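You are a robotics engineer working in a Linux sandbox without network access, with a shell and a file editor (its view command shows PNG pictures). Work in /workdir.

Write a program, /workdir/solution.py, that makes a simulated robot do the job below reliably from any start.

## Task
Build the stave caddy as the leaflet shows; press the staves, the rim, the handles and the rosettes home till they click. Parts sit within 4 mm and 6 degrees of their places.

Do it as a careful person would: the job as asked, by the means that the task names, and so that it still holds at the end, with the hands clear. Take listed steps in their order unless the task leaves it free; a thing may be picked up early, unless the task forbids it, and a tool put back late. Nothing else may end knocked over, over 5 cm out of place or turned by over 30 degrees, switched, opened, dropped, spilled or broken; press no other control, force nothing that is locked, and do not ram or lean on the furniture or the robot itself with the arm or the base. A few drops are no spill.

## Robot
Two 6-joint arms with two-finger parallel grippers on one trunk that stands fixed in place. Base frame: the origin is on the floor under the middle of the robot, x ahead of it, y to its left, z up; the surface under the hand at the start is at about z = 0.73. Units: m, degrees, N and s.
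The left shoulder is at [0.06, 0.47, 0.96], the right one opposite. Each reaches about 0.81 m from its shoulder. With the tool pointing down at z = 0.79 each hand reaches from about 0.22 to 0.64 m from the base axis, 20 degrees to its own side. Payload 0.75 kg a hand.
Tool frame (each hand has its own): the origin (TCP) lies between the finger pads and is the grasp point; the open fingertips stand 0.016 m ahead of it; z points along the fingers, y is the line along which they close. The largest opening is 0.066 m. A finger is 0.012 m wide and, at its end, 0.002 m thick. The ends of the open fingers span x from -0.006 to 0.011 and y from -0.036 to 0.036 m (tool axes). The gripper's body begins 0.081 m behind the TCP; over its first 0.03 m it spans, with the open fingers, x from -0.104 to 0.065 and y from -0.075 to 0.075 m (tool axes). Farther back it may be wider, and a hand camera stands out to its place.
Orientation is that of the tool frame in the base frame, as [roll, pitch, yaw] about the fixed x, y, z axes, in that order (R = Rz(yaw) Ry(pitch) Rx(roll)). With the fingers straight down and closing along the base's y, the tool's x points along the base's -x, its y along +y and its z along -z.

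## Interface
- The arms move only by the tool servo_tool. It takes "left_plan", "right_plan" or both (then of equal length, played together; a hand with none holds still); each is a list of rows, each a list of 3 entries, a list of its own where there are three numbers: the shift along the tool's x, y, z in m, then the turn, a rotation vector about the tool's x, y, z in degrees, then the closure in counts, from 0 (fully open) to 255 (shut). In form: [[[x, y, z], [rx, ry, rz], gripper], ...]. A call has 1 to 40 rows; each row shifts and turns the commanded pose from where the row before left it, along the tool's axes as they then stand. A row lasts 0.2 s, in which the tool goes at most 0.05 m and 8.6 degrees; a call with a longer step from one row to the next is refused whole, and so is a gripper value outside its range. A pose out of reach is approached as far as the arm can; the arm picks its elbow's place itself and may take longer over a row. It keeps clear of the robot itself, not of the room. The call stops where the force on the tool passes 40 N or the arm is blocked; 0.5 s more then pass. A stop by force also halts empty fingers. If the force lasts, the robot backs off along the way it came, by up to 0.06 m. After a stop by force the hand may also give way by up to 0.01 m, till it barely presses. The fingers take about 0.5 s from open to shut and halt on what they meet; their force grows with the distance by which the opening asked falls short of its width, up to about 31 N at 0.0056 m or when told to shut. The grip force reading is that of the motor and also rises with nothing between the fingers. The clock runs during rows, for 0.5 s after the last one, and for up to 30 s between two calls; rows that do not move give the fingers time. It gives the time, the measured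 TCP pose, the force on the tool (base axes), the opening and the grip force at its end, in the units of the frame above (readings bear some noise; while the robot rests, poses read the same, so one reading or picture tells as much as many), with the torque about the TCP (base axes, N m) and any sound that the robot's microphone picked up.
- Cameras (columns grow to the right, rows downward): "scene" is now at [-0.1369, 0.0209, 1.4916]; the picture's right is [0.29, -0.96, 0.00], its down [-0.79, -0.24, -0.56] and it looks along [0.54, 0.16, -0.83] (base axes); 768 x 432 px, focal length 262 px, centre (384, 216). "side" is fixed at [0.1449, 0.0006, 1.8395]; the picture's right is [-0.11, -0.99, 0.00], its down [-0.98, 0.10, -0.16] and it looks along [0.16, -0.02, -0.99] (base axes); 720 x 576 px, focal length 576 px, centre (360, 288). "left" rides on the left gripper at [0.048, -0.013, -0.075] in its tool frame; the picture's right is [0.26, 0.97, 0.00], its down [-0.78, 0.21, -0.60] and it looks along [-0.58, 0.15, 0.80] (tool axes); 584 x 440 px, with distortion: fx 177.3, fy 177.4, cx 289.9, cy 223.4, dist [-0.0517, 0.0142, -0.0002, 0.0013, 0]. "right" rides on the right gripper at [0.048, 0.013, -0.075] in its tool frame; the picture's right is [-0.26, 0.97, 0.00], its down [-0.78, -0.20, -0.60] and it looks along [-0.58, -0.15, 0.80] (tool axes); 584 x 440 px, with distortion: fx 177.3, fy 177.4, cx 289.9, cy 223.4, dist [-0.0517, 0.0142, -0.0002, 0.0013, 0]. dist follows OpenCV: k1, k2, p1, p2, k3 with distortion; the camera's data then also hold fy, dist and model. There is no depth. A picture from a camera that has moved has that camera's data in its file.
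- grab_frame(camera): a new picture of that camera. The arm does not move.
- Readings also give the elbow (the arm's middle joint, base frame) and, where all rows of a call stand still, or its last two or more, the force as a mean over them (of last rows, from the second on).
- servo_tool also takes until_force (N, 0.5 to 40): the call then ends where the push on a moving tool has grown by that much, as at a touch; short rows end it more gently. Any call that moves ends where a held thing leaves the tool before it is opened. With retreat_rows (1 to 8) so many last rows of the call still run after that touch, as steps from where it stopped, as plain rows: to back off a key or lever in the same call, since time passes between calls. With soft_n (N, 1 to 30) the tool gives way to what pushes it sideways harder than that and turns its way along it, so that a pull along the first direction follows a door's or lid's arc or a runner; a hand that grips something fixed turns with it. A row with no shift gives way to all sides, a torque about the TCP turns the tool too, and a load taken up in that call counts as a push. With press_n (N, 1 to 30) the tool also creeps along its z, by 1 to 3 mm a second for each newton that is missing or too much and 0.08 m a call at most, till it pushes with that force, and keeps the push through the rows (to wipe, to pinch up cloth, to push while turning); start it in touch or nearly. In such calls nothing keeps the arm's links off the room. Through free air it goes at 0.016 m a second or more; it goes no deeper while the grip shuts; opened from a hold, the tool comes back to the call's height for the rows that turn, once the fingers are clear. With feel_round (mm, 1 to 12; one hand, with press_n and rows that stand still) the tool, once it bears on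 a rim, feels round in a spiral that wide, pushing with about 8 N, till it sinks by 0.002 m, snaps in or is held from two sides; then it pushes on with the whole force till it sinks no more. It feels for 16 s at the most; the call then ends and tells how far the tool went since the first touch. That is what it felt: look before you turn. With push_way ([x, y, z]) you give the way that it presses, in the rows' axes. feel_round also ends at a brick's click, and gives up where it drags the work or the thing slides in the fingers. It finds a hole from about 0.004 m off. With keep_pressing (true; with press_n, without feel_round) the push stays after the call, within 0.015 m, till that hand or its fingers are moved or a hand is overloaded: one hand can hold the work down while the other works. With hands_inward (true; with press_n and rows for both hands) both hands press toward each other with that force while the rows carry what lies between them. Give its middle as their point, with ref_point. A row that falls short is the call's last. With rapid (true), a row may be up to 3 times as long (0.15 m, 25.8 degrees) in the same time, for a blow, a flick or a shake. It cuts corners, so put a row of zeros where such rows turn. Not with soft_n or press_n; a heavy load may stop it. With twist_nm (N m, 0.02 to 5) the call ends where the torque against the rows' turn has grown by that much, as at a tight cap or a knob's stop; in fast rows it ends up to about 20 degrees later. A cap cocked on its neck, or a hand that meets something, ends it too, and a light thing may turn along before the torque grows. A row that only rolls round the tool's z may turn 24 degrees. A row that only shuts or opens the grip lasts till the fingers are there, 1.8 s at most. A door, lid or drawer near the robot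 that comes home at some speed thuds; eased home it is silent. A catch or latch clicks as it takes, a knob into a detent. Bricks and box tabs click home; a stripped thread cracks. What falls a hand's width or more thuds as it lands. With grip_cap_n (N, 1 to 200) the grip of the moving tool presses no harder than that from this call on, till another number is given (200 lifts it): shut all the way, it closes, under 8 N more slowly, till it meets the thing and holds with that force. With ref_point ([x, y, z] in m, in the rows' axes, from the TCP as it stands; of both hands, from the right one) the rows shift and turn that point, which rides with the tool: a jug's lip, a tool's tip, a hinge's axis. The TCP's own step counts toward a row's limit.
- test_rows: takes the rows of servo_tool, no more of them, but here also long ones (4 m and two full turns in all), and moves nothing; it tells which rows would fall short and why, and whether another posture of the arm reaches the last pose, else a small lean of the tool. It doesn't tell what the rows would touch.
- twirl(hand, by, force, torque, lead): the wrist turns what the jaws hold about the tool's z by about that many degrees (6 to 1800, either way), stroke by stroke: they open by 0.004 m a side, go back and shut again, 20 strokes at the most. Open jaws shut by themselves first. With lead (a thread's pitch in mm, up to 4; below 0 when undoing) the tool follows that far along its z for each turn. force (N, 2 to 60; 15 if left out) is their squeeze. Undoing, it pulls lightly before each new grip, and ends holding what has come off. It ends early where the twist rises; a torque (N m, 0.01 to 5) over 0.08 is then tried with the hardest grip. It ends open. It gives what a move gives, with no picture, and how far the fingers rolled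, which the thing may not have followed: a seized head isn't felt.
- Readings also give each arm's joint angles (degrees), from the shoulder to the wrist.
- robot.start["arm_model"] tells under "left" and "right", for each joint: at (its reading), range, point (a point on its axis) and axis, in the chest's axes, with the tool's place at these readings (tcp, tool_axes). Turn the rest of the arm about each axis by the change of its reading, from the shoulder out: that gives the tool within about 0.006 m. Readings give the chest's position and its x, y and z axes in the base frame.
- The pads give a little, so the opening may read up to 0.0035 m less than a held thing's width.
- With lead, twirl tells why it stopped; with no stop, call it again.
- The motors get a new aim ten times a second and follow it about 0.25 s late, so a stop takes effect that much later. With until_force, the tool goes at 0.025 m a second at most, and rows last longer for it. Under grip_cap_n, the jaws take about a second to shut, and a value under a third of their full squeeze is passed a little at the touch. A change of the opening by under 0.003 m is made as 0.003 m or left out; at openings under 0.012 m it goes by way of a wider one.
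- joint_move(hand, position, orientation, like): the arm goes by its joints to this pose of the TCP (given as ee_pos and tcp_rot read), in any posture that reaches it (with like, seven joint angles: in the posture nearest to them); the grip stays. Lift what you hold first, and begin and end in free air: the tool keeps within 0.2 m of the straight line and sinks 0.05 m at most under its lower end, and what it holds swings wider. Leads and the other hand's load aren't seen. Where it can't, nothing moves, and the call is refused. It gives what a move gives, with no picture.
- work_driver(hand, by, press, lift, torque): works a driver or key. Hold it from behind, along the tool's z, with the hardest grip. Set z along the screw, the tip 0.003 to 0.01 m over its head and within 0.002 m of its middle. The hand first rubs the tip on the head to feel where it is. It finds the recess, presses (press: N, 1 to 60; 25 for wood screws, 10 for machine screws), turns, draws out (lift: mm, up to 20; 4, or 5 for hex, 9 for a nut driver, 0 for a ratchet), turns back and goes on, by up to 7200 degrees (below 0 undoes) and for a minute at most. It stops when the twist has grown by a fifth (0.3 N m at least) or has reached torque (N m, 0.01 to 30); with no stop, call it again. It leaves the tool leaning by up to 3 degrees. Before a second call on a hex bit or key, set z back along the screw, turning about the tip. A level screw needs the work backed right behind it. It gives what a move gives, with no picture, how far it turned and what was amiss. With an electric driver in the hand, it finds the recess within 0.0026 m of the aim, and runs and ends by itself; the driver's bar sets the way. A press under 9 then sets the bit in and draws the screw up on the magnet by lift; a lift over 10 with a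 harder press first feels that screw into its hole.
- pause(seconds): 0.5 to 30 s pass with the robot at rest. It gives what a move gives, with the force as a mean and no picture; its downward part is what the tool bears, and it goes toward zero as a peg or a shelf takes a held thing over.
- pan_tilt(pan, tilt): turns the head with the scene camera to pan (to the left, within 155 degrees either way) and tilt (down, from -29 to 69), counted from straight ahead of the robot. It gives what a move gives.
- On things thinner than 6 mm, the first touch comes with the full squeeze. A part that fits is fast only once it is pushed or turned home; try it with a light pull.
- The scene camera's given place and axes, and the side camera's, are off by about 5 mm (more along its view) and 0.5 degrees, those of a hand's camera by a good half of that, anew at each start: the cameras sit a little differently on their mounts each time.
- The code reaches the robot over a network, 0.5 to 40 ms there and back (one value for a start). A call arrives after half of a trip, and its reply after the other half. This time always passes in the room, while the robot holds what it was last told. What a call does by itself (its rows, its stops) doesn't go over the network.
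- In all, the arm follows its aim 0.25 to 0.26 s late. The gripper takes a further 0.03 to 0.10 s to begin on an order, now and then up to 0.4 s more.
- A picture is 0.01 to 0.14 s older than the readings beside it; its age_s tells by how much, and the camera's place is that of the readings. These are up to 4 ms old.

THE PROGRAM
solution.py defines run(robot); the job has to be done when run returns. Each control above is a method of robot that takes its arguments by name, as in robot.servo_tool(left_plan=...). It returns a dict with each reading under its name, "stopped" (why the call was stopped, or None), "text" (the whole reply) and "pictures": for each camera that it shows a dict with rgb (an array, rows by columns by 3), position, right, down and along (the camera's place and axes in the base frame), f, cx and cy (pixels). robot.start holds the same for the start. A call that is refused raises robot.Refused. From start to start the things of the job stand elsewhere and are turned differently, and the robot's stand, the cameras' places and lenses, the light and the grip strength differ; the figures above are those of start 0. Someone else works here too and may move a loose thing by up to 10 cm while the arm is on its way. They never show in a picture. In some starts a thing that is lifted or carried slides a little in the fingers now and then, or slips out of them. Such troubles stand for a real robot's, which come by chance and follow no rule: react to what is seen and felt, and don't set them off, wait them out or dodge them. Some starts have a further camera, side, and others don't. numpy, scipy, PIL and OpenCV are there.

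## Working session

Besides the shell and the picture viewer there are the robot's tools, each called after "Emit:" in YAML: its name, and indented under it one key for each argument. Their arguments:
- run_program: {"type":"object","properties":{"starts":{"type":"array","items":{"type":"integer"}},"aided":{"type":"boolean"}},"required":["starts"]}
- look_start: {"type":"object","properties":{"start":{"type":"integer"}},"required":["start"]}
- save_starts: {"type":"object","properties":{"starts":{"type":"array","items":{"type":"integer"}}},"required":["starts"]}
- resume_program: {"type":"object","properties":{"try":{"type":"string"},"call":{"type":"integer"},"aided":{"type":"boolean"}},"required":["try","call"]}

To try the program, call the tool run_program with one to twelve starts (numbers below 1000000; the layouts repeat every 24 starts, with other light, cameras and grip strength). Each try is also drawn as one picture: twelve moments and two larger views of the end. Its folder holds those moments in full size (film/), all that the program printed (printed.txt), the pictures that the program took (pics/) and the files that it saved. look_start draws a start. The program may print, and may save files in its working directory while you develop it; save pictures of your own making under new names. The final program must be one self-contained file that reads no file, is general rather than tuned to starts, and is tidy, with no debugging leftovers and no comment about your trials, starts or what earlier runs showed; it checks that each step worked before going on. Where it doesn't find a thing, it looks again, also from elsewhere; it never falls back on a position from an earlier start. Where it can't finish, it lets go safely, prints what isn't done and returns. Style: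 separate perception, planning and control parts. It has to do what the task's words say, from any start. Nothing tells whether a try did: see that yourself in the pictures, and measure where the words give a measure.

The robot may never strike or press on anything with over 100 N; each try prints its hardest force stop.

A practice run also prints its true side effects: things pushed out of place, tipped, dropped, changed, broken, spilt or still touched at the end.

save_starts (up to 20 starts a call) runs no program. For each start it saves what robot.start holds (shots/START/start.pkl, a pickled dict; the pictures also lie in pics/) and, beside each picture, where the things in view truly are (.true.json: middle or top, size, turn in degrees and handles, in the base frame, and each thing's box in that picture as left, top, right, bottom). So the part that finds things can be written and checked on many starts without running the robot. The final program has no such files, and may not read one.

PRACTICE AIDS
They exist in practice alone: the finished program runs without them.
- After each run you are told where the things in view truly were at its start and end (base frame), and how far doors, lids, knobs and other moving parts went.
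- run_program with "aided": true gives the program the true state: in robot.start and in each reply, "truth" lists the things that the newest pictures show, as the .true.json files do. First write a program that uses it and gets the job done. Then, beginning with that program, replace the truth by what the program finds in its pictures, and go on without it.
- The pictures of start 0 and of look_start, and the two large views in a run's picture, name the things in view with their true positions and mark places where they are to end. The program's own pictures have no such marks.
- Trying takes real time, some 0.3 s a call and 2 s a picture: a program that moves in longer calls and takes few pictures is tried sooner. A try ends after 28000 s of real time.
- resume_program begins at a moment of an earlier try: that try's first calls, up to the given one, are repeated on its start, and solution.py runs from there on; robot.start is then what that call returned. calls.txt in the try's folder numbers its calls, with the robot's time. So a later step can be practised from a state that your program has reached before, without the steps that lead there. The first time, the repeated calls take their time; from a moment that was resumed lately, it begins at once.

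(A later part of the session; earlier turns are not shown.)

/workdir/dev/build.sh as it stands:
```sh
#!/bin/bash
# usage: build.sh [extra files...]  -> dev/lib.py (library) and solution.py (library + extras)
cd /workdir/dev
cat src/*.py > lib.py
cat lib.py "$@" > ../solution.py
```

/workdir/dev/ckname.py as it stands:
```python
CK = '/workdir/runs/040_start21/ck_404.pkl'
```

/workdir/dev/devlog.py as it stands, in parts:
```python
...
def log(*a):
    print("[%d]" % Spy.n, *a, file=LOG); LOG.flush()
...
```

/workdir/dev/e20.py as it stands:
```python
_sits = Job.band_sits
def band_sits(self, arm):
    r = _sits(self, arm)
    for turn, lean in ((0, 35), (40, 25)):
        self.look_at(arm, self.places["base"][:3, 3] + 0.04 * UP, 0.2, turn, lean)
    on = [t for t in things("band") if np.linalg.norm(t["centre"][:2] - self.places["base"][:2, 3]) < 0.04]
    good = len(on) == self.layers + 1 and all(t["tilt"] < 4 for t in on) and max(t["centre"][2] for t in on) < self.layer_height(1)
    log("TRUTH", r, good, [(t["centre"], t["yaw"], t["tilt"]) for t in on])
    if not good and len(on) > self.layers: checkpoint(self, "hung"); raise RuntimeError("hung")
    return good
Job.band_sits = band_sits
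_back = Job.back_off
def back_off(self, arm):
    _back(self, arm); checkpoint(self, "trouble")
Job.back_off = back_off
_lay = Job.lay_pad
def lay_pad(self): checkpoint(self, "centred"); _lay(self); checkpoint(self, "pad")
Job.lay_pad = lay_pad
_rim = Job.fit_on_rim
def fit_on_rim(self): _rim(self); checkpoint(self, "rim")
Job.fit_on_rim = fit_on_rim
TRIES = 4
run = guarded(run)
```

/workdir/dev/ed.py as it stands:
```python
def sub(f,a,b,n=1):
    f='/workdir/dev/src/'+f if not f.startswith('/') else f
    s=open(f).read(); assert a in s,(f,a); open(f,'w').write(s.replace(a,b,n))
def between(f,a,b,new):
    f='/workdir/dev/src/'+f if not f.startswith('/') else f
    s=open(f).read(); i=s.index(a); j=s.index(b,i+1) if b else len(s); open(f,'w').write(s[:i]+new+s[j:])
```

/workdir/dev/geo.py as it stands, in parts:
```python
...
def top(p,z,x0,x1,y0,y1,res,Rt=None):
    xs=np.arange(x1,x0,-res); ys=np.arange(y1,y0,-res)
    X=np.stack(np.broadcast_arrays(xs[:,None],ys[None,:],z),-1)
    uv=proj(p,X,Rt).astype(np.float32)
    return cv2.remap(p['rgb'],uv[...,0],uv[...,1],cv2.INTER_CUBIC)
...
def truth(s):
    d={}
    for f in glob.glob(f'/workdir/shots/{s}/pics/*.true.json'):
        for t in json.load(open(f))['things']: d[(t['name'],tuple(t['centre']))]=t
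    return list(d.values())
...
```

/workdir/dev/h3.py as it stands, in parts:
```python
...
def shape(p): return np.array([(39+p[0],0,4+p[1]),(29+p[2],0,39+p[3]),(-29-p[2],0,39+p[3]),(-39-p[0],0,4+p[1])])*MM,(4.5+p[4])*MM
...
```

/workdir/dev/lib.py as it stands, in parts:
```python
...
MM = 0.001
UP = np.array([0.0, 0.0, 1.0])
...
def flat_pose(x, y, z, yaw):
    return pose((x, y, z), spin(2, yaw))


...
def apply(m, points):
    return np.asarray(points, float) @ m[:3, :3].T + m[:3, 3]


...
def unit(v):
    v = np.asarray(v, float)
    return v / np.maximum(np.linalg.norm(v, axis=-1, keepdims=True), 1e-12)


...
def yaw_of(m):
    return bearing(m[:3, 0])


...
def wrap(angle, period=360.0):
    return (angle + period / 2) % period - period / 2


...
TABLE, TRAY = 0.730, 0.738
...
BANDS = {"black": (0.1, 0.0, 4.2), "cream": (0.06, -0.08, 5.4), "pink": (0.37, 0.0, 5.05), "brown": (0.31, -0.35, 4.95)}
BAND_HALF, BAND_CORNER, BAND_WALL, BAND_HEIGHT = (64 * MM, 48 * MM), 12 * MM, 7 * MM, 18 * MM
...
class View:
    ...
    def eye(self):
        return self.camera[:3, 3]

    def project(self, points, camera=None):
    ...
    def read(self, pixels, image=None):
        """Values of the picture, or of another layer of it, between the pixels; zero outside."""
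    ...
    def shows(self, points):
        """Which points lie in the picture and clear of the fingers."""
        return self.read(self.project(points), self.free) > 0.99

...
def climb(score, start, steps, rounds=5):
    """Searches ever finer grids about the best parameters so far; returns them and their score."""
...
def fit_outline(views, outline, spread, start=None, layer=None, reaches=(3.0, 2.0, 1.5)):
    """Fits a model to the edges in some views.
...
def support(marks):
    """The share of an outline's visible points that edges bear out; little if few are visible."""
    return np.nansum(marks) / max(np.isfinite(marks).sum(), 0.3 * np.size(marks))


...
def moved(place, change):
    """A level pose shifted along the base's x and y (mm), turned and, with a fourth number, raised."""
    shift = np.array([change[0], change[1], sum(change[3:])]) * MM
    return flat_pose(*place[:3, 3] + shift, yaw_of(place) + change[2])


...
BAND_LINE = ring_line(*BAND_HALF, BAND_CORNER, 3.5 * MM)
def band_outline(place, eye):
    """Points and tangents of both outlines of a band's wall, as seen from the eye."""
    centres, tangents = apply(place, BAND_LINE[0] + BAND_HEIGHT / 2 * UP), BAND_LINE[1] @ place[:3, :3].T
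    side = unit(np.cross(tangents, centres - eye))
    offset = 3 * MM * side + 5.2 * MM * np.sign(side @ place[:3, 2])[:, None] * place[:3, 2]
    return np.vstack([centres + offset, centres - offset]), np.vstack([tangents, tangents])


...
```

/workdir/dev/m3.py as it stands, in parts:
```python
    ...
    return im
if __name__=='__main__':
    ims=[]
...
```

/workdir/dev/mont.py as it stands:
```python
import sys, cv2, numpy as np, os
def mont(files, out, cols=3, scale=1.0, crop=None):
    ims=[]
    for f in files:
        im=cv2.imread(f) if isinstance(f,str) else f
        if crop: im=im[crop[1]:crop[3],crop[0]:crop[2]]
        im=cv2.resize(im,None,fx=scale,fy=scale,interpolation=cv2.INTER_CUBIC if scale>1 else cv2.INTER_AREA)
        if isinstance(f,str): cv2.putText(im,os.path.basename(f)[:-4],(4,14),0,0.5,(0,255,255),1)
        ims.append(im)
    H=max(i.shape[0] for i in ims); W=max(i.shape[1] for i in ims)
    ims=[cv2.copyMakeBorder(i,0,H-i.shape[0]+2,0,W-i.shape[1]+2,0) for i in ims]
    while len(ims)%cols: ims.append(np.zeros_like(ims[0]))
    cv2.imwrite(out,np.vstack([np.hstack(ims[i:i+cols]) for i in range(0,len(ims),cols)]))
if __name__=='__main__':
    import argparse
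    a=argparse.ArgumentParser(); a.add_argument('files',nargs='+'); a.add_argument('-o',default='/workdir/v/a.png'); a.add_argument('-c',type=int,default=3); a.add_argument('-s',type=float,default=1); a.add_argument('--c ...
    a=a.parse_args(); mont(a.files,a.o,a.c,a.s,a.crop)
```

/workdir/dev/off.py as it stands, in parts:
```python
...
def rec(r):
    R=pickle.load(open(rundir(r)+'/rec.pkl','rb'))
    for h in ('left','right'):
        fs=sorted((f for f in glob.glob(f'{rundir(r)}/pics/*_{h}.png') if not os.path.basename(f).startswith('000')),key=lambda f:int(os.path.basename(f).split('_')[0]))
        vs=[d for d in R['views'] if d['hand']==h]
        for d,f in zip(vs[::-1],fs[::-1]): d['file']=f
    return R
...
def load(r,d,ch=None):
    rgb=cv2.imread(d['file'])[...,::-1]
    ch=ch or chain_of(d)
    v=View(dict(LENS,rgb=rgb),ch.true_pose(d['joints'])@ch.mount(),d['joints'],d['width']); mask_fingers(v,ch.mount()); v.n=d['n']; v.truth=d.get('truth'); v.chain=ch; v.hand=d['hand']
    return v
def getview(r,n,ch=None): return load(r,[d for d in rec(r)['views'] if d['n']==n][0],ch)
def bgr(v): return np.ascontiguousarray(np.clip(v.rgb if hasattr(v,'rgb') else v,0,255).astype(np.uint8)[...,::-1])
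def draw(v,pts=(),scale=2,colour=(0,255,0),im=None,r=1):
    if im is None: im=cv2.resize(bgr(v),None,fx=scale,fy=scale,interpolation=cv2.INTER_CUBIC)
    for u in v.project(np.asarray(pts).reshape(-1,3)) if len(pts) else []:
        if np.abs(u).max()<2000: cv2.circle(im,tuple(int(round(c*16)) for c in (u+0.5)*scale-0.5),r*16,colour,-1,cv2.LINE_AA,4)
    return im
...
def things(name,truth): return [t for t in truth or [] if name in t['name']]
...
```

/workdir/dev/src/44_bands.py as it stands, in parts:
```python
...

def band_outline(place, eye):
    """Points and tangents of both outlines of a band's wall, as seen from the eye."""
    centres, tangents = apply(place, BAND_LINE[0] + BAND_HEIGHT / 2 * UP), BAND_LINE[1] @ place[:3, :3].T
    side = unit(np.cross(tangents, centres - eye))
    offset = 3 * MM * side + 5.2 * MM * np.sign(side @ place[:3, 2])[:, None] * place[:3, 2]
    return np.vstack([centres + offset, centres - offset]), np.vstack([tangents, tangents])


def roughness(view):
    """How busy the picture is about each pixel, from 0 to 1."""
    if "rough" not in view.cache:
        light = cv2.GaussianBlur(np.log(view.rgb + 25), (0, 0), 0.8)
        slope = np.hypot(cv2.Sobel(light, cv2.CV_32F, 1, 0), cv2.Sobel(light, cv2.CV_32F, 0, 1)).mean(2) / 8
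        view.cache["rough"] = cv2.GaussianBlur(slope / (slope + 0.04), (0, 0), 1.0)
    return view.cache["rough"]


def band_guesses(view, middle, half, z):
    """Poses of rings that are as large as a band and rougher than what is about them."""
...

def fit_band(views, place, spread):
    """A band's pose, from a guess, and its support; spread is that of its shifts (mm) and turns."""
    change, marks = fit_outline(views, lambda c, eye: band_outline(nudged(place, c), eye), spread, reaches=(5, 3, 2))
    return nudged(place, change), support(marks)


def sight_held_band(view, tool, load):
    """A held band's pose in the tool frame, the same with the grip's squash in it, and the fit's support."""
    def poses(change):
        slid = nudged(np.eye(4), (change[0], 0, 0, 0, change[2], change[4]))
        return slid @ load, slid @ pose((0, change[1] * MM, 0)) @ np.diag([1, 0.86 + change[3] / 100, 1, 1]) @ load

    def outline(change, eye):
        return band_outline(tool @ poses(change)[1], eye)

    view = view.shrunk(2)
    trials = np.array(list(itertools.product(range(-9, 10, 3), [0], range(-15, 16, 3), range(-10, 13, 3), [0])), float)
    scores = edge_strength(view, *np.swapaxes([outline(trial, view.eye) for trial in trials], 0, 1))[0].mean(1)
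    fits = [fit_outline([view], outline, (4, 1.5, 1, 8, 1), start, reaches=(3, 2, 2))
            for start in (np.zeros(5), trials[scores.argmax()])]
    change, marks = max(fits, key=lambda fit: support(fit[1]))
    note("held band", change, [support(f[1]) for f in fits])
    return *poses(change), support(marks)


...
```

View /workdir/v/a.png

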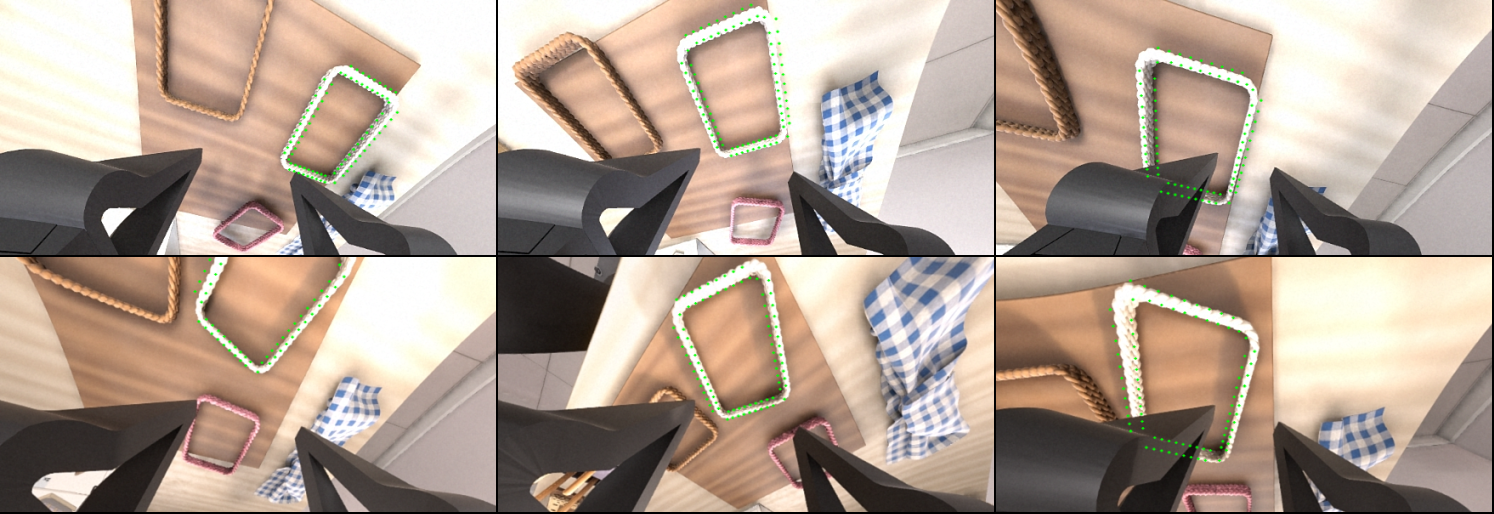

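```bash
cd /workdir/dev; cat > b1.py <<'E'
from off import *
NAMES=list(BANDS)
def start_bands(f):
    s=int(f.split('start')[1])%24
    for js in sorted(glob.glob(f'/workdir/shots/{s}/pics/*.true.json')):
        t=json.load(open(js)); t=t if isinstance(t,list) else t.get('things',t)
        b=things('band',t)
        if len(b)==4: return b
def data():
    out=[]
    for f in sorted(glob.glob('/workdir/runs/040_*')+glob.glob('/workdir/runs/035_*')+glob.glob('/workdir/runs/02[0-4]_*')):
        try: R=rec(f); sb=start_bands(f)
        except Exception as e: continue
        if not sb: print('no',f); continue
        for d in R['views']:
            if d['hand']!='left' or 'file' not in d or d['width']<0.03 or not d['truth']: continue
            v=None
            for t in things('band',d['truth']):
                k=int(np.argmin([np.linalg.norm(np.subtract(t['centre'],b['centre'])) for b in sb]))
                if np.linalg.norm(np.subtract(t['centre'],sb[k]['centre']))>0.01: continue
                v=v or load(f,d)
                if not d['offsets'].any(): continue
                p=flat_pose(*t['centre'][:2],TRAY,t['yaw'])
                if v.shows(apply(p,BAND_LINE[0])).mean()<0.6 or np.linalg.norm(p[:3,3]-v.eye)>0.42: continue
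                ch,m=fit_outline([v],lambda c,eye: band_outline(moved(p,c),eye),(10,10,10),reaches=(6,3,2))
                q=moved(p,ch); top=apply(q,BAND_LINE[0]+(BAND_HEIGHT-2*MM)*UP); top=top[v.shows(top)]
                out.append((f[-11:],d['n'],k,support(m),v.read(v.project(top)),ch))
    return out
if __name__=='__main__':
    D=data(); pickle.dump(D,open('b1.pkl','wb'))
    for f in sorted({d[0] for d in D}):
        row=[]
        for k in range(4):
            X=np.array([np.median(d[4],0) for d in D if d[0]==f and d[2]==k and d[3]>0.4])
            row.append('%2d %s'%(len(X),np.median(X,0).round().astype(int)) if len(X) else '-'*16)
        print(f,*row)
E
ls ../shots/0 ../shots/0/pics | head -20; python b1.py
```

```text
../shots/0:
pics
start.pkl

../shots/0/pics:
000_left.json
000_left.png
000_left.true.json
000_right.json
000_right.png
000_right.true.json
000_scene.json
000_scene.png
000_scene.true.json
000_side.json
000_side.png
000_side.true.json
/020_start0  1 [67 57 56] ---------------- ---------------- ----------------
/021_start9  1 [58 51 53] ---------------- ---------------- ----------------
/022_start9  5 [75 66 70]  3 [255 253 246]  4 [206 139 139]  5 [164 117  83]
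/035_start5  5 [69 63 64]  4 [255 253 243] 11 [243 181 179]  7 [201 145  97]
/035_start6  1 [52 51 55] ---------------- ---------------- ----------------
/035_start7  1 [51 47 49] ---------------- ---------------- ----------------
/035_start8 ---------------- ---------------- ---------------- ----------------
020_start23  1 [73 58 52] ---------------- ---------------- ----------------
021_start23  1 [73 57 52] ---------------- ---------------- ----------------
035_start10  1 [65 60 59] ---------------- ---------------- ----------------
035_start11  5 [82 74 73]  2 [253 236 204] 18 [251 175 173]  8 [187 135  92]
040_start12  6 [73 65 60]  5 [146 120  95] 55 [236 184 183] 17 [190 138  92]
040_start13  3 [53 49 53]  6 [120  97  82]  5 [129  76  81]  9 [96 68 46]
040_start15  4 [64 64 70]  2 [146 130 116]  1 [139  88  96]  2 [108  85  71]
040_start16  4 [78 68 68] ----------------  1 [229 149 149]  1 [127  86  58]
040_start18  1 [78 65 60] ---------------- ---------------- ----------------
040_start19  4 [74 70 77] 10 [255 254 254] 21 [224 164 178] 12 [222 172 132]
040_start20  4 [91 81 83] 18 [255 254 252] 17 [196 133 133] 11 [236 177 125]
040_start21  5 [66 58 58]  8 [124  98  79]  7 [147  91  88]  2 [91 63 39]
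```

```bash
cd /workdir/dev; python - <<'E'
from off import *
D=pickle.load(open('b1.pkl','rb'))
ims=[]
for f in ('040_start12','040_start13','040_start21','040_start15'):
    L=[d for d in D if d[0]==f and d[2]==1]
    print(f,[(d[1],round(float(d[3]),2),np.median(d[4],0).astype(int).tolist(),d[5].round().tolist()) for d in L])
    for d in L[-2:]:
        v=getview(f,d[1]); ims.append(bgr(v)[:280])
mont(ims,'/workdir/v/a.png',4,0.65)
E
```

```text
040_start12 [(423, 0.6, [226, 217, 201], [1.0, -1.0, -0.0]), (452, 0.52, [145, 120, 100], [-0.0, -1.0, 0.0]), (454, 0.48, [128, 111, 95], [-0.0, -2.0, -0.0]), (456, 0.54, [131, 104, 84], [-1.0, -2.0, -0.0]), (458, 0.46, [162, 122, 89], [-0.0, -1.0, -0.0])]
040_start13 [(446, 0.62, [128, 114, 98], [-1.0, -2.0, -0.0]), (476, 0.51, [118, 94, 79], [-2.0, -2.0, -1.0]), (478, 0.5, [116, 91, 76], [-1.0, -2.0, -0.0]), (493, 0.5, [117, 101, 85], [-2.0, -3.0, -1.0]), (495, 0.49, [121, 97, 82], [-2.0, -2.0, -0.0]), (497, 0.49, [121, 97, 81], [-1.0, -3.0, -0.0])]
040_start21 [(407, 0.51, [118, 92, 73], [-3.0, -0.0, -0.0]), (409, 0.45, [124, 97, 77], [-3.0, 0.0, 0.0]), (411, 0.48, [123, 97, 79], [-2.0, -0.0, 0.0]), (441, 0.34, [114, 92, 76], [-2.0, -2.0, 0.0]), (443, 0.43, [125, 100, 83], [-2.0, -2.0, 0.0]), (445, 0.33, [124, 99, 82], [-2.0, -1.0, 0.0]), (447, 0.44, [123, 98, 81], [-2.0, -2.0, 0.0]), (449, 0.39, [121, 96, 79], [-1.0, -0.0, -0.0]), (451, 0.49, [116, 92, 74], [-1.0, -1.0, 0.0]), (453, 0.49, [131, 105, 88], [-2.0, -2.0, 0.0]), (455, 0.5, [117, 92, 75], [-1.0, 1.0, 0.0])]
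040_start15 [(365, 0.49, [169, 159, 147], [3.0, 1.0, -1.0]), (367, 0.45, [122, 100, 85], [2.0, -2.0, -0.0])]
```

View /workdir/v/a.png

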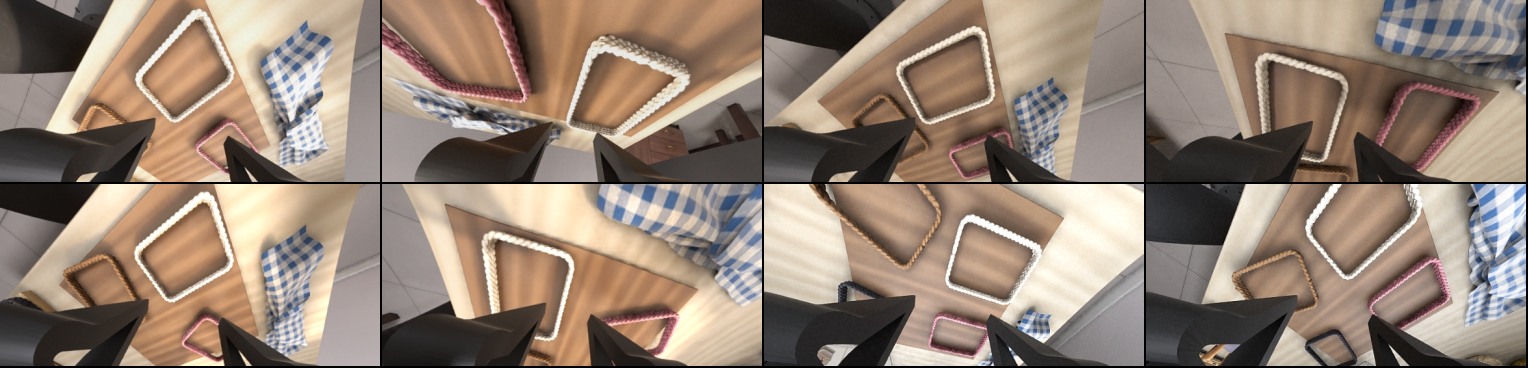

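```bash
cd /workdir/dev; python - <<'E'
from ed import *
between('44_bands.py','def band_outline(place, eye):','def roughness(','''def band_wall(places, eye):
    """Middle points and tangents of a band's wall, and the offsets to its outline as seen from the eye."""
    axes, origins = np.swapaxes(places[..., :3, :3], -1, -2), places[..., None, :3, 3]
    centres, tangents, up = (BAND_LINE[0] + BAND_HEIGHT / 2 * UP) @ axes + origins, BAND_LINE[1] @ axes, axes[..., 2:, :]
    side = unit(np.cross(tangents, centres - eye))
    return centres, tangents, 3 * MM * side + 5.2 * MM * np.sign((side * up).sum(-1, keepdims=True)) * up


def band_outline(place, eye):
    """Points and tangents of both outlines of a band's wall."""
    centres, tangents, offsets = band_wall(place, eye)
    return np.vstack([centres + offsets, centres - offsets]), np.vstack([tangents, tangents])


def band_relief(view, places):
    """How clearly the wall of a band at each of these poses stands out from both its sides (0 to 1)."""
    if "relief" not in view.cache:
        light = cv2.GaussianBlur(np.log(view.rgb + 25), (0, 0), 0.8)
        grey = light.mean(2, keepdims=True)
        view.cache["relief"] = np.dstack([0.6 * grey + 1.5 * (light - grey), 0.5 * roughness(view)]).astype(np.float32)
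    centres, tangents, offsets = band_wall(places, view.eye)
    beyond = offsets + 3 * MM * unit(np.cross(tangents, np.cross(offsets, tangents)))
    pixels = view.project(np.array([centres + beyond, centres - beyond, centres + offsets / 2, centres - offsets / 2]))
    looks = view.read(pixels, view.cache["relief"])
    looks = ndimage.uniform_filter1d(looks, 3, axis=-2, mode="wrap")
    contrast = np.linalg.norm(looks[:2] - looks[2:].mean(0), axis=-1).min(0)
    shown = (view.read(pixels, view.free) > 0.99).all(0)
    return (shown * contrast / (contrast + 0.15)).sum(-1) / np.maximum(shown.sum(-1), 0.5 * shown.shape[-1])


''')
between('44_bands.py','def fit_band(views, place, spread):','def sight_held_band(','''def fit_band(views, place):
    """The pose of a band that lies flat, from a guess, the support of its outline and its relief."""
    def relief(trials):
        places = np.array([moved(place, trial) for trial in trials])
        return np.mean([band_relief(view, places) for view in views], 0)

    start, best = climb(relief, np.zeros(3), (4, 4, 2.5), 3)
    change, marks = fit_outline(views, lambda c, eye: band_outline(moved(place, start + c), eye), (1.5, 1.5, 1), reaches=(2, 1.5))
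    return moved(place, start + change), support(marks), best


''')
E
./build.sh devlog.py e20.py >/dev/null; cat > b2.py <<'E'
from off import *
from b1 import start_bands
import sys
out=[]
for f in sorted(glob.glob('/workdir/runs/040_*')+glob.glob('/workdir/runs/035_*')+glob.glob('/workdir/runs/022_*')):
    R=rec(f); sb=start_bands(f); cnt=0
    for d in R['views']:
        if d['hand']!='left' or 'file' not in d or d['width']<0.03 or not d['truth'] or not d['offsets'].any(): continue
        T=[]
        for t in things('band',d['truth']):
            k=int(np.argmin([np.linalg.norm(np.subtract(t['centre'],b['centre'])) for b in sb]))
            if np.linalg.norm(np.subtract(t['centre'],sb[k]['centre']))<0.01: T.append((k,flat_pose(*t['centre'][:2],TRAY,t['yaw'])))
        if not T: continue
        v=load(f,d)
        T=[(k,p,v.shows(apply(p,BAND_LINE[0])).mean()) for k,p in T]
        if max(s for _,_,s in T)<0.75 or (f[-7:]=='start12' and d['n']>540): continue
        mid=max(T,key=lambda t:t[2])[1][:2,3]
        for g in band_guesses(v,mid,0.28,TRAY):
            p,b,rel=fit_band([v],g)
            k,q,s=min(T,key=lambda t:np.linalg.norm((t[1]-p)[:2,3])); e=(p-q)[:2,3]/MM
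            good=np.linalg.norm(e)<18 and abs(wrap(yaw_of(p)-yaw_of(q),180))<6
            top=apply(p,BAND_LINE[0]+(BAND_HEIGHT-2*MM)*UP); top=top[v.shows(top)]
            out.append(dict(f=f[-11:],n=d['n'],k=k if good else -1,e=e,dy=wrap(yaw_of(p)-yaw_of(q),180),b=b,rel=rel,px=v.read(v.project(top)) if len(top) else np.zeros((1,3)),s=s,p=p,dist=np.linalg.norm(p[:3,3]-v.eye),ge=(g-p)[:2,3]/MM))
        for k,q,s in T:
            if s>0.75 and not any(o['f']==f[-11:] and o['n']==d['n'] and o['k']==k for o in out): print('missed',f[-11:],d['n'],k,round(s,2),round(np.linalg.norm(q[:3,3]-v.eye),2))
pickle.dump(out,open('b2.pkl','wb'))
for k in range(-1,4):
    X=np.array([(o['b'],o['rel']) for o in out if o['k']==k and (k<0 or o['s']>0.75)]); print(k,len(X),np.percentile(X,[0,5,50,95,100],axis=0).T.ravel())
for f in sorted({o['f'] for o in out}):
    row=[]
    for k in range(4):
        X=np.array([(*o['e'],o['dy']) for o in out if o['f']==f and o['k']==k and o['s']>0.75 and o['dist']<0.35]); P=[np.median(o['px'],0) for o in out if o['f']==f and o['k']==k and o['s']>0.75]
        row.append('%2d %s %s'%(len(X),X.std(0).round(1),np.median(P,0).astype(int)) if len(X) else '-')
    print(f,*row)
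E
time python b2.py
```

```text
-1 316 [0.01 0.07 0.22 0.39 0.95 0.23 0.34 0.45 0.62 0.79]
0 39 [0.18 0.3  0.68 0.89 0.96 0.66 0.69 0.72 0.78 0.79]
1 55 [0.45 0.5  0.83 0.93 0.97 0.67 0.68 0.77 0.81 0.82]
2 86 [0.25 0.43 0.66 0.83 0.87 0.58 0.6  0.68 0.74 0.77]
3 46 [0.33 0.38 0.5  0.68 0.72 0.54 0.58 0.66 0.77 0.78]
/022_start9  3 [2.9 2.  0. ] [85 70 74]  3 [0.2 0.4 0.1] [254 253 245]  2 [3.4 0.6 0.4] [203 140 141]  4 [2.  2.5 0.2] [183 135  96]
/035_start5  4 [0.9 0.2 0.2] [69 64 65]  3 [0.2 0.1 0. ] [254 251 241]  5 [0.3 0.2 0.2] [249 185 185]  5 [1.5 1.2 0.6] [198 144  97]
/035_start6  1 [0. 0. 0.] [52 51 55] - - -
/035_start8  1 [0. 0. 0.] [59 57 60] - - -
035_start10  1 [0. 0. 0.] [67 58 53] - - -
035_start11  4 [0.5 0.9 0.1] [81 72 71]  2 [0.1 0.5 0.1] [252 237 206] 11 [2.3 1.2 0.7] [247 173 166]  5 [1.2 3.4 0.2] [193 139  92]
040_start12  2 [0.7 0.5 0. ] [82 73 74]  4 [0.1 0.2 0. ] [239 238 231] 15 [1.5 1.5 0.4] [241 202 201]  2 [0.6 3.1 0. ] [172 123  82]
040_start13  3 [4.  0.5 0.2] [57 54 56]  5 [0.1 0.2 0.1] [224 213 194]  5 [1.3 2.4 1.3] [173 118 120]  3 [3.6 3.4 1.6] [118  84  56]
040_start15  2 [4.2 1.4 0.2] [61 61 67]  1 [0. 0. 0.] [253 253 250]  2 [0.2 2.  0.5] [222 171 180] -
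040_start16  3 [2.  3.6 0.4] [108  86  76] - - -
040_start18  1 [0. 0. 0.] [65 59 62] - - -
040_start19  4 [1.2 0.9 0.2] [80 77 82] 10 [0.3 1.4 0.1] [254 254 253] 18 [1.2 0.6 0.6] [246 183 203]  8 [2.1 1.7 1. ] [161 133 117]
040_start20  4 [0.9 2.6 0.1] [85 75 78] 16 [0.9 0.5 0.1] [255 254 251] 12 [1.8 3.5 0.6] [211 149 149] 10 [0.9 3.  0.4] [214 164 125]
040_start21  4 [0.3 2.8 0.1] [64 57 58] 11 [0.3 0.3 0.4] [255 254 246]  4 [0.4 0.4 0.1] [234 167 161]  5 [3.  3.2 0.2] [86 57 36]
real	1m12.892s
user	1m9.950s
sys	0m1.431s
```

```bash
cd /workdir/dev; python - <<'E'
from off import *
out=pickle.load(open('b2.pkl','rb')); ims=[]
for f in sorted({o['f'] for o in out}):
    for k in (0,2,3):
        L=[o for o in out if o['f']==f and o['k']==k and o['s']>0.75 and o['dist']<0.35]
        if len(L)<2: continue
        best=max(L,key=lambda o:o['b'])
        o=max(L,key=lambda o:np.linalg.norm(o['e']-best['e']))
        if np.linalg.norm(o['e']-best['e'])>5 and len(ims)<8:
            print(f,k,o['n'],o['e'],round(float(o['b']),2),round(float(o['rel']),2),'best',best['e'],round(float(best['b']),2),round(float(best['rel']),2),o['ge'])
            v=getview(f.strip('/'),o['n']); im=draw(v,band_outline(o['p'],v.eye)[0][::3],2)
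            c=(v.project(o['p'][:3,3])*2).astype(int); im=cv2.copyMakeBorder(im,200,200,200,200,0); ims.append(im[c[1]+20:c[1]+380,c[0]+20:c[0]+380])
mont(ims,'/workdir/v/a.png',4,1)
E
```

```text
/022_start9 0 467 [11.38  4.22] 0.31 0.69 best [ 5.7  -0.03] 0.78 0.72 [-5.38 -4.22]
/022_start9 2 452 [8.53 1.29] 0.57 0.65 best [1.81 0.14] 0.59 0.68 [-1.53 -1.29]
/022_start9 3 471 [ 9.38 -4.03] 0.39 0.75 best [5.14 1.28] 0.66 0.63 [-1.38  0.03]
035_start11 2 557 [-6.26  1.77] 0.51 0.6 best [1.43 2.14] 0.66 0.65 [6.26 2.23]
040_start12 2 452 [ 6.37 -8.54] 0.49 0.63 best [ 7.37 -2.45] 0.83 0.72 [1.63 5.54]
040_start12 3 500 [ 6.7  -4.33] 0.47 0.63 best [5.53 1.89] 0.54 0.73 [-0.7   2.33]
040_start13 0 450 [14.39 -2.81] 0.21 0.7 best [ 5.32 -3.99] 0.79 0.72 [-2.39  2.81]
040_start13 2 495 [ 9.94 -8.82] 0.39 0.64 best [ 7.46 -3.82] 0.74 0.63 [-1.94  5.82]
```

View /workdir/v/a.png

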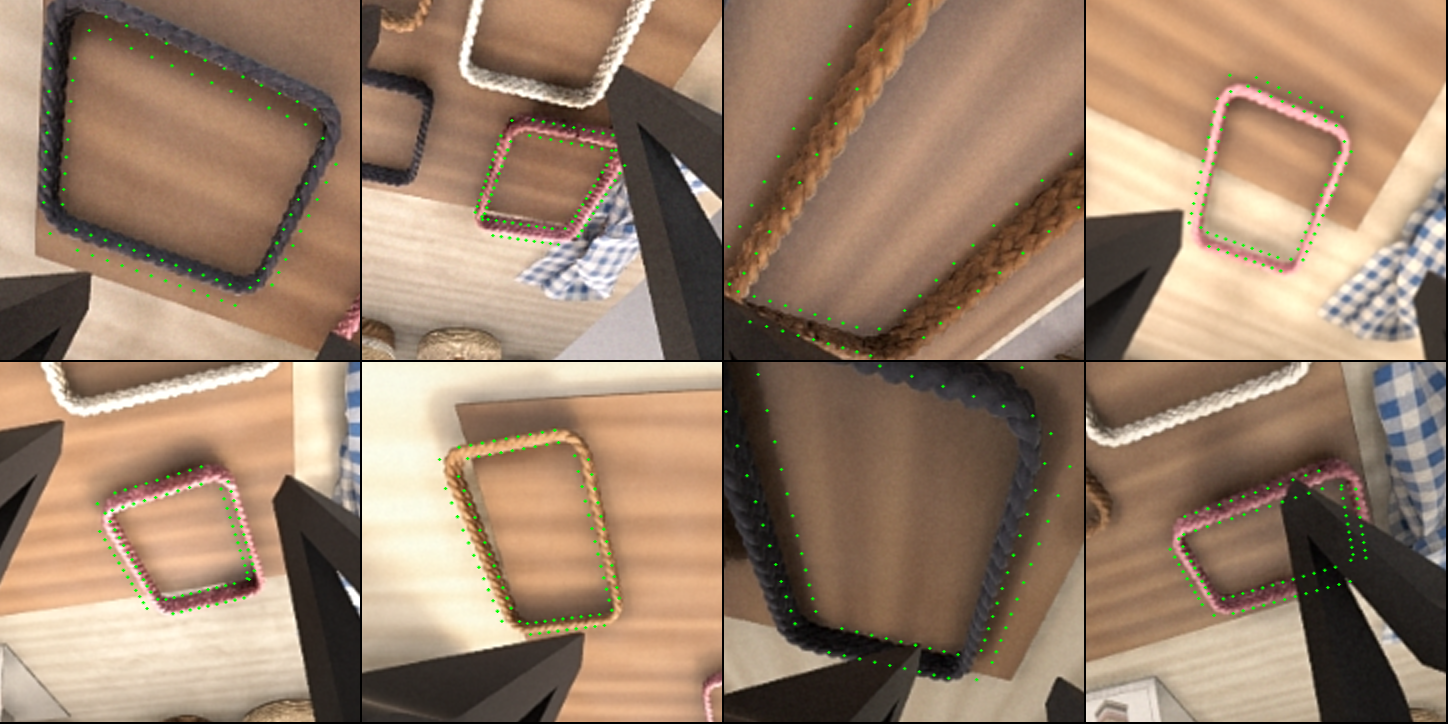

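```bash
cd /workdir/dev; python - <<'E'
from ed import *
sub('44_bands.py','''    contrast = np.linalg.norm(looks[:2] - looks[2:].mean(0), axis=-1).min(0)''','''    contrast = np.linalg.norm(looks[:2, None] - looks[2:], axis=-1).min((0, 1))''')
sub('44_bands.py','centres + offsets / 2, centres - offsets / 2','centres + 0.55 * offsets, centres - 0.55 * offsets')
sub('44_bands.py','(1.5, 1.5, 1), reaches=(2, 1.5))','(2, 2, 1.5), reaches=(3, 2, 1.5))')
E
./build.sh devlog.py e20.py >/dev/null; python b2.py
```

```text
-1 315 [0.04 0.13 0.28 0.45 0.95 0.13 0.23 0.35 0.53 0.75]
0 39 [0.38 0.5  0.77 0.95 0.96 0.62 0.66 0.69 0.76 0.76]
1 55 [0.54 0.68 0.84 0.93 0.97 0.59 0.66 0.72 0.78 0.79]
2 86 [0.39 0.56 0.7  0.84 0.88 0.52 0.57 0.64 0.7  0.77]
3 46 [0.38 0.45 0.6  0.73 0.76 0.5  0.55 0.62 0.73 0.73]
/022_start9  3 [0.4 0.4 0.1] [78 70 75]  3 [0.2 0.4 0.1] [255 253 245]  2 [0.3 0.3 0.1] [211 151 152]  4 [1.9 2.4 0.4] [185 136  97]
/035_start5  4 [0.9 0.2 0.2] [69 64 65]  3 [0.2 0.1 0.1] [254 251 241]  5 [0.2 0.2 0.2] [248 185 185]  5 [0.3 0.5 0.6] [203 148  99]
/035_start6  1 [0. 0. 0.] [52 50 55] - - -
/035_start8  1 [0. 0. 0.] [59 58 61] - - -
035_start10  1 [0. 0. 0.] [66 58 53] - - -
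035_start11  4 [0.2 0.7 0.1] [81 73 72]  2 [0.1 0.5 0.1] [252 235 204] 11 [0.4 0.9 0.4] [252 177 175]  5 [3.4 0.7 0.1] [167 121  84]
040_start12  2 [0.4 0.1 0. ] [86 78 77]  4 [0.1 0.6 0.1] [239 238 232] 15 [0.4 0.4 0.2] [246 202 203]  2 [0.4 0.6 0. ] [186 135  95]
040_start13  3 [0.6 0.3 0.3] [53 50 54]  5 [0.2 1.6 0.1] [219 209 193]  5 [0.5 0.7 0.4] [175 118 120]  3 [4.6 2.  0.2] [123  88  59]
040_start15  2 [4.  1.7 0.1] [61 61 67]  1 [0. 0. 0.] [253 253 250]  2 [0.2 2.7 1.1] [99 64 65] -
040_start16  3 [0.6 1.4 0.4] [77 67 66] - - -
040_start18  1 [0. 0. 0.] [65 59 62] - - -
040_start19  4 [0.3 0.4 0.1] [74 71 78] 10 [0.3 0.2 0.1] [254 254 253] 18 [1.1 0.9 0.3] [246 182 200]  8 [2.  1.5 0.5] [212 163 126]
040_start20  4 [0.8 0.4 0.1] [82 74 78] 16 [0.5 0.5 0.1] [255 254 251] 12 [0.7 1.  0.3] [247 185 194] 10 [2.8 1.3 0.3] [221 163 117]
040_start21  4 [0.4 0.4 0.1] [61 55 57] 11 [0.3 0.2 0.1] [255 254 246]  4 [0.5 0.5 0.1] [235 171 166]  5 [2.6 0.7 0.5] [95 62 39]
```

```bash
cd /workdir/dev && wc -l src/* && cat src/44_bands.py && cat build.sh res.sh ed.py
```

```text
   121 src/00_head.py
    52 src/05_kit.py
    80 src/10_robot.py
   190 src/20_view.py
   105 src/30_holes.py
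    39 src/35_calib.py
   196 src/40_edges.py
    23 src/41_table.py
    83 src/42_staves.py
    47 src/43_pad.py
   123 src/44_bands.py
    39 src/46_rim.py
    83 src/47_handle.py
    32 src/48_caddy.py
   211 src/50_control.py
   208 src/60_plan.py
   259 src/70_job.py
   346 src/80_steps.py
   170 src/82_top.py
    16 src/90_run.py
  2423 total


def ring_line(half_x, half_y, radius, step):
    """Points and tangents along a rectangle with rounded corners."""
    points, tangents = [], []
    for angle, (out, along) in zip((0, 90, 180, 270), itertools.cycle([(half_x, half_y), (half_y, half_x)])):
        straight = np.linspace(radius - along, along - radius, int(2 * along / step))
        points += [out * heading(angle) + s * heading(angle + 90) for s in straight]
        points.append((out - radius) * heading(angle) + (along - radius) * heading(angle + 90) + radius * heading(angle + 45))
        tangents += [heading(angle + 90)] * len(straight) + [heading(angle + 135)]
    return np.array(points), np.array(tangents)


BAND_LINE = ring_line(*BAND_HALF, BAND_CORNER, 3.5 * MM)


def band_wall(places, eye):
    """Middle points and tangents of a band's wall, and the offsets to its outline as seen from the eye."""
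    axes, origins = np.swapaxes(places[..., :3, :3], -1, -2), places[..., None, :3, 3]
    centres, tangents, up = (BAND_LINE[0] + BAND_HEIGHT / 2 * UP) @ axes + origins, BAND_LINE[1] @ axes, axes[..., 2:, :]
    side = unit(np.cross(tangents, centres - eye))
    return centres, tangents, 3 * MM * side + 5.2 * MM * np.sign((side * up).sum(-1, keepdims=True)) * up


def band_outline(place, eye):
    """Points and tangents of both outlines of a band's wall."""
    centres, tangents, offsets = band_wall(place, eye)
    return np.vstack([centres + offsets, centres - offsets]), np.vstack([tangents, tangents])


def band_relief(view, places):
    """How clearly the wall of a band at each of these poses stands out from both its sides (0 to 1)."""
    if "relief" not in view.cache:
        light = cv2.GaussianBlur(np.log(view.rgb + 25), (0, 0), 0.8)
        grey = light.mean(2, keepdims=True)
        view.cache["relief"] = np.dstack([0.6 * grey + 1.5 * (light - grey), 0.5 * roughness(view)]).astype(np.float32)
    centres, tangents, offsets = band_wall(places, view.eye)
    beyond = offsets + 3 * MM * unit(np.cross(tangents, np.cross(offsets, tangents)))
    pixels = view.project(np.array([centres + beyond, centres - beyond, centres + 0.55 * offsets, centres - 0.55 * offsets]))
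    looks = view.read(pixels, view.cache["relief"])
    looks = ndimage.uniform_filter1d(looks, 3, axis=-2, mode="wrap")
    contrast = np.linalg.norm(looks[:2, None] - looks[2:], axis=-1).min((0, 1))
    shown = (view.read(pixels, view.free) > 0.99).all(0)
    return (shown * contrast / (contrast + 0.15)).sum(-1) / np.maximum(shown.sum(-1), 0.5 * shown.shape[-1])


def roughness(view):
    """How busy the picture is about each pixel, from 0 to 1."""
    if "rough" not in view.cache:
        light = cv2.GaussianBlur(np.log(view.rgb + 25), (0, 0), 0.8)
        slope = np.hypot(cv2.Sobel(light, cv2.CV_32F, 1, 0), cv2.Sobel(light, cv2.CV_32F, 0, 1)).mean(2) / 8
        view.cache["rough"] = cv2.GaussianBlur(slope / (slope + 0.04), (0, 0), 1.0)
    return view.cache["rough"]


def band_guesses(view, middle, half, z):
    """Poses of rings that are as large as a band and rougher than what is about them."""
    chart = Chart(middle, half, z + 0.6 * BAND_HEIGHT, 2 * MM)
    shown = view.shows(chart.points)
    if not shown.any():
        return []
    layer = chart.of(view, roughness(view))
    layer = shown * (layer - np.median(layer[shown]))

    def paint(x, y):
        beyond = box_distance(x, y, *BAND_HALF, BAND_CORNER)
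        wall, inside, outside = np.abs(beyond) < 4 * MM, np.abs(beyond + 20 * MM) < 6 * MM, np.abs(beyond - 16 * MM) < 4 * MM
        return wall / wall.sum() - 0.7 * inside / inside.sum() - 0.3 * outside / outside.sum()

    found = chart.matches(layer, paint, 0.1, np.arange(0, 180, 4), 6, 0.06)
    return [flat_pose(x, y, z, yaw) for x, y, yaw, score in found if score > 0.16]


def fit_band(views, place):
    """The pose of a band that lies flat, from a guess, the support of its outline and its relief."""
    def relief(trials):
        places = np.array([moved(place, trial) for trial in trials])
        return np.mean([band_relief(view, places) for view in views], 0)

    start, best = climb(relief, np.zeros(3), (4, 4, 2.5), 3)
    change, marks = fit_outline(views, lambda c, eye: band_outline(moved(place, start + c), eye), (2, 2, 1.5), reaches=(3, 2, 1.5))
    return moved(place, start + change), support(marks), best


def sight_held_band(view, tool, load):
    """A held band's pose in the tool frame, the same with the grip's squash in it, and the fit's support."""
    def poses(change):
        slid = nudged(np.eye(4), (change[0], 0, 0, 0, change[2], change[4]))
        return slid @ load, slid @ pose((0, change[1] * MM, 0)) @ np.diag([1, 0.86 + change[3] / 100, 1, 1]) @ load

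    def outline(change, eye):
        return band_outline(tool @ poses(change)[1], eye)

    view = view.shrunk(2)
    trials = np.array(list(itertools.product(range(-9, 10, 3), [0], range(-15, 16, 3), range(-10, 13, 3), [0])), float)
    scores = edge_strength(view, *np.swapaxes([outline(trial, view.eye) for trial in trials], 0, 1))[0].mean(1)
    fits = [fit_outline([view], outline, (4, 1.5, 1, 8, 1), start, reaches=(3, 2, 2))
            for start in (np.zeros(5), trials[scores.argmax()])]
    change, marks = max(fits, key=lambda fit: support(fit[1]))
    note("held band", change, [support(f[1]) for f in fits])
    return *poses(change), support(marks)


def band_colour(view, place):
    """The colour that most of a band's top has, and the share that has it."""
    top = apply(place, BAND_LINE[0] + (BAND_HEIGHT - 2 * MM) * UP)
    top = top[view.shows(top)]
    if len(top) < 30:
        return None, 0.0
    red, green, blue = np.log(view.read(view.project(top)) + 10).T
    looks = np.column_stack([red - green, blue - green, green])[:, None] - list(BANDS.values())
    votes = np.bincount(np.linalg.norm(looks * [1, 1, 0.3], axis=2).argmin(1), minlength=len(BANDS))
    return list(BANDS)[votes.argmax()], votes.max() / len(top)


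def find_bands(view, middle, half, z, spread=(8, 8, 3, 0.1, 0.1, 8)):
    """The poses of the bands that the view seems to show at about height z, by colour."""
    found = {}
    for place, backing in (fit_band([view], guess, spread) for guess in band_guesses(view, middle, half, z)):
        colour, share = band_colour(view, place)
        if backing > 0.45 and share > 0.65:
            found.setdefault(colour, place)
    return found
#!/bin/bash
# usage: build.sh [extra files...]  -> dev/lib.py (library) and solution.py (library + extras)
cd /workdir/dev
cat src/*.py > lib.py
cat lib.py "$@" > ../solution.py
#!/bin/bash
# usage: res.sh RUN CALL script -> builds a solution that resumes from that checkpoint
cd /workdir/dev; echo "CK = '/workdir/runs/$1/ck_$2.pkl'" > ckname.py; ls /workdir/runs/$1/ck_$2.pkl >/dev/null && ./build.sh devlog.py ckname.py $3 && python -c "import lib"
def sub(f,a,b,n=1):
    f='/workdir/dev/src/'+f if not f.startswith('/') else f
    s=open(f).read(); assert a in s,(f,a); open(f,'w').write(s.replace(a,b,n))
def between(f,a,b,new):
    f='/workdir/dev/src/'+f if not f.startswith('/') else f
    s=open(f).read(); i=s.index(a); j=s.index(b,i+1) if b else len(s); open(f,'w').write(s[:i]+new+s[j:])
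```

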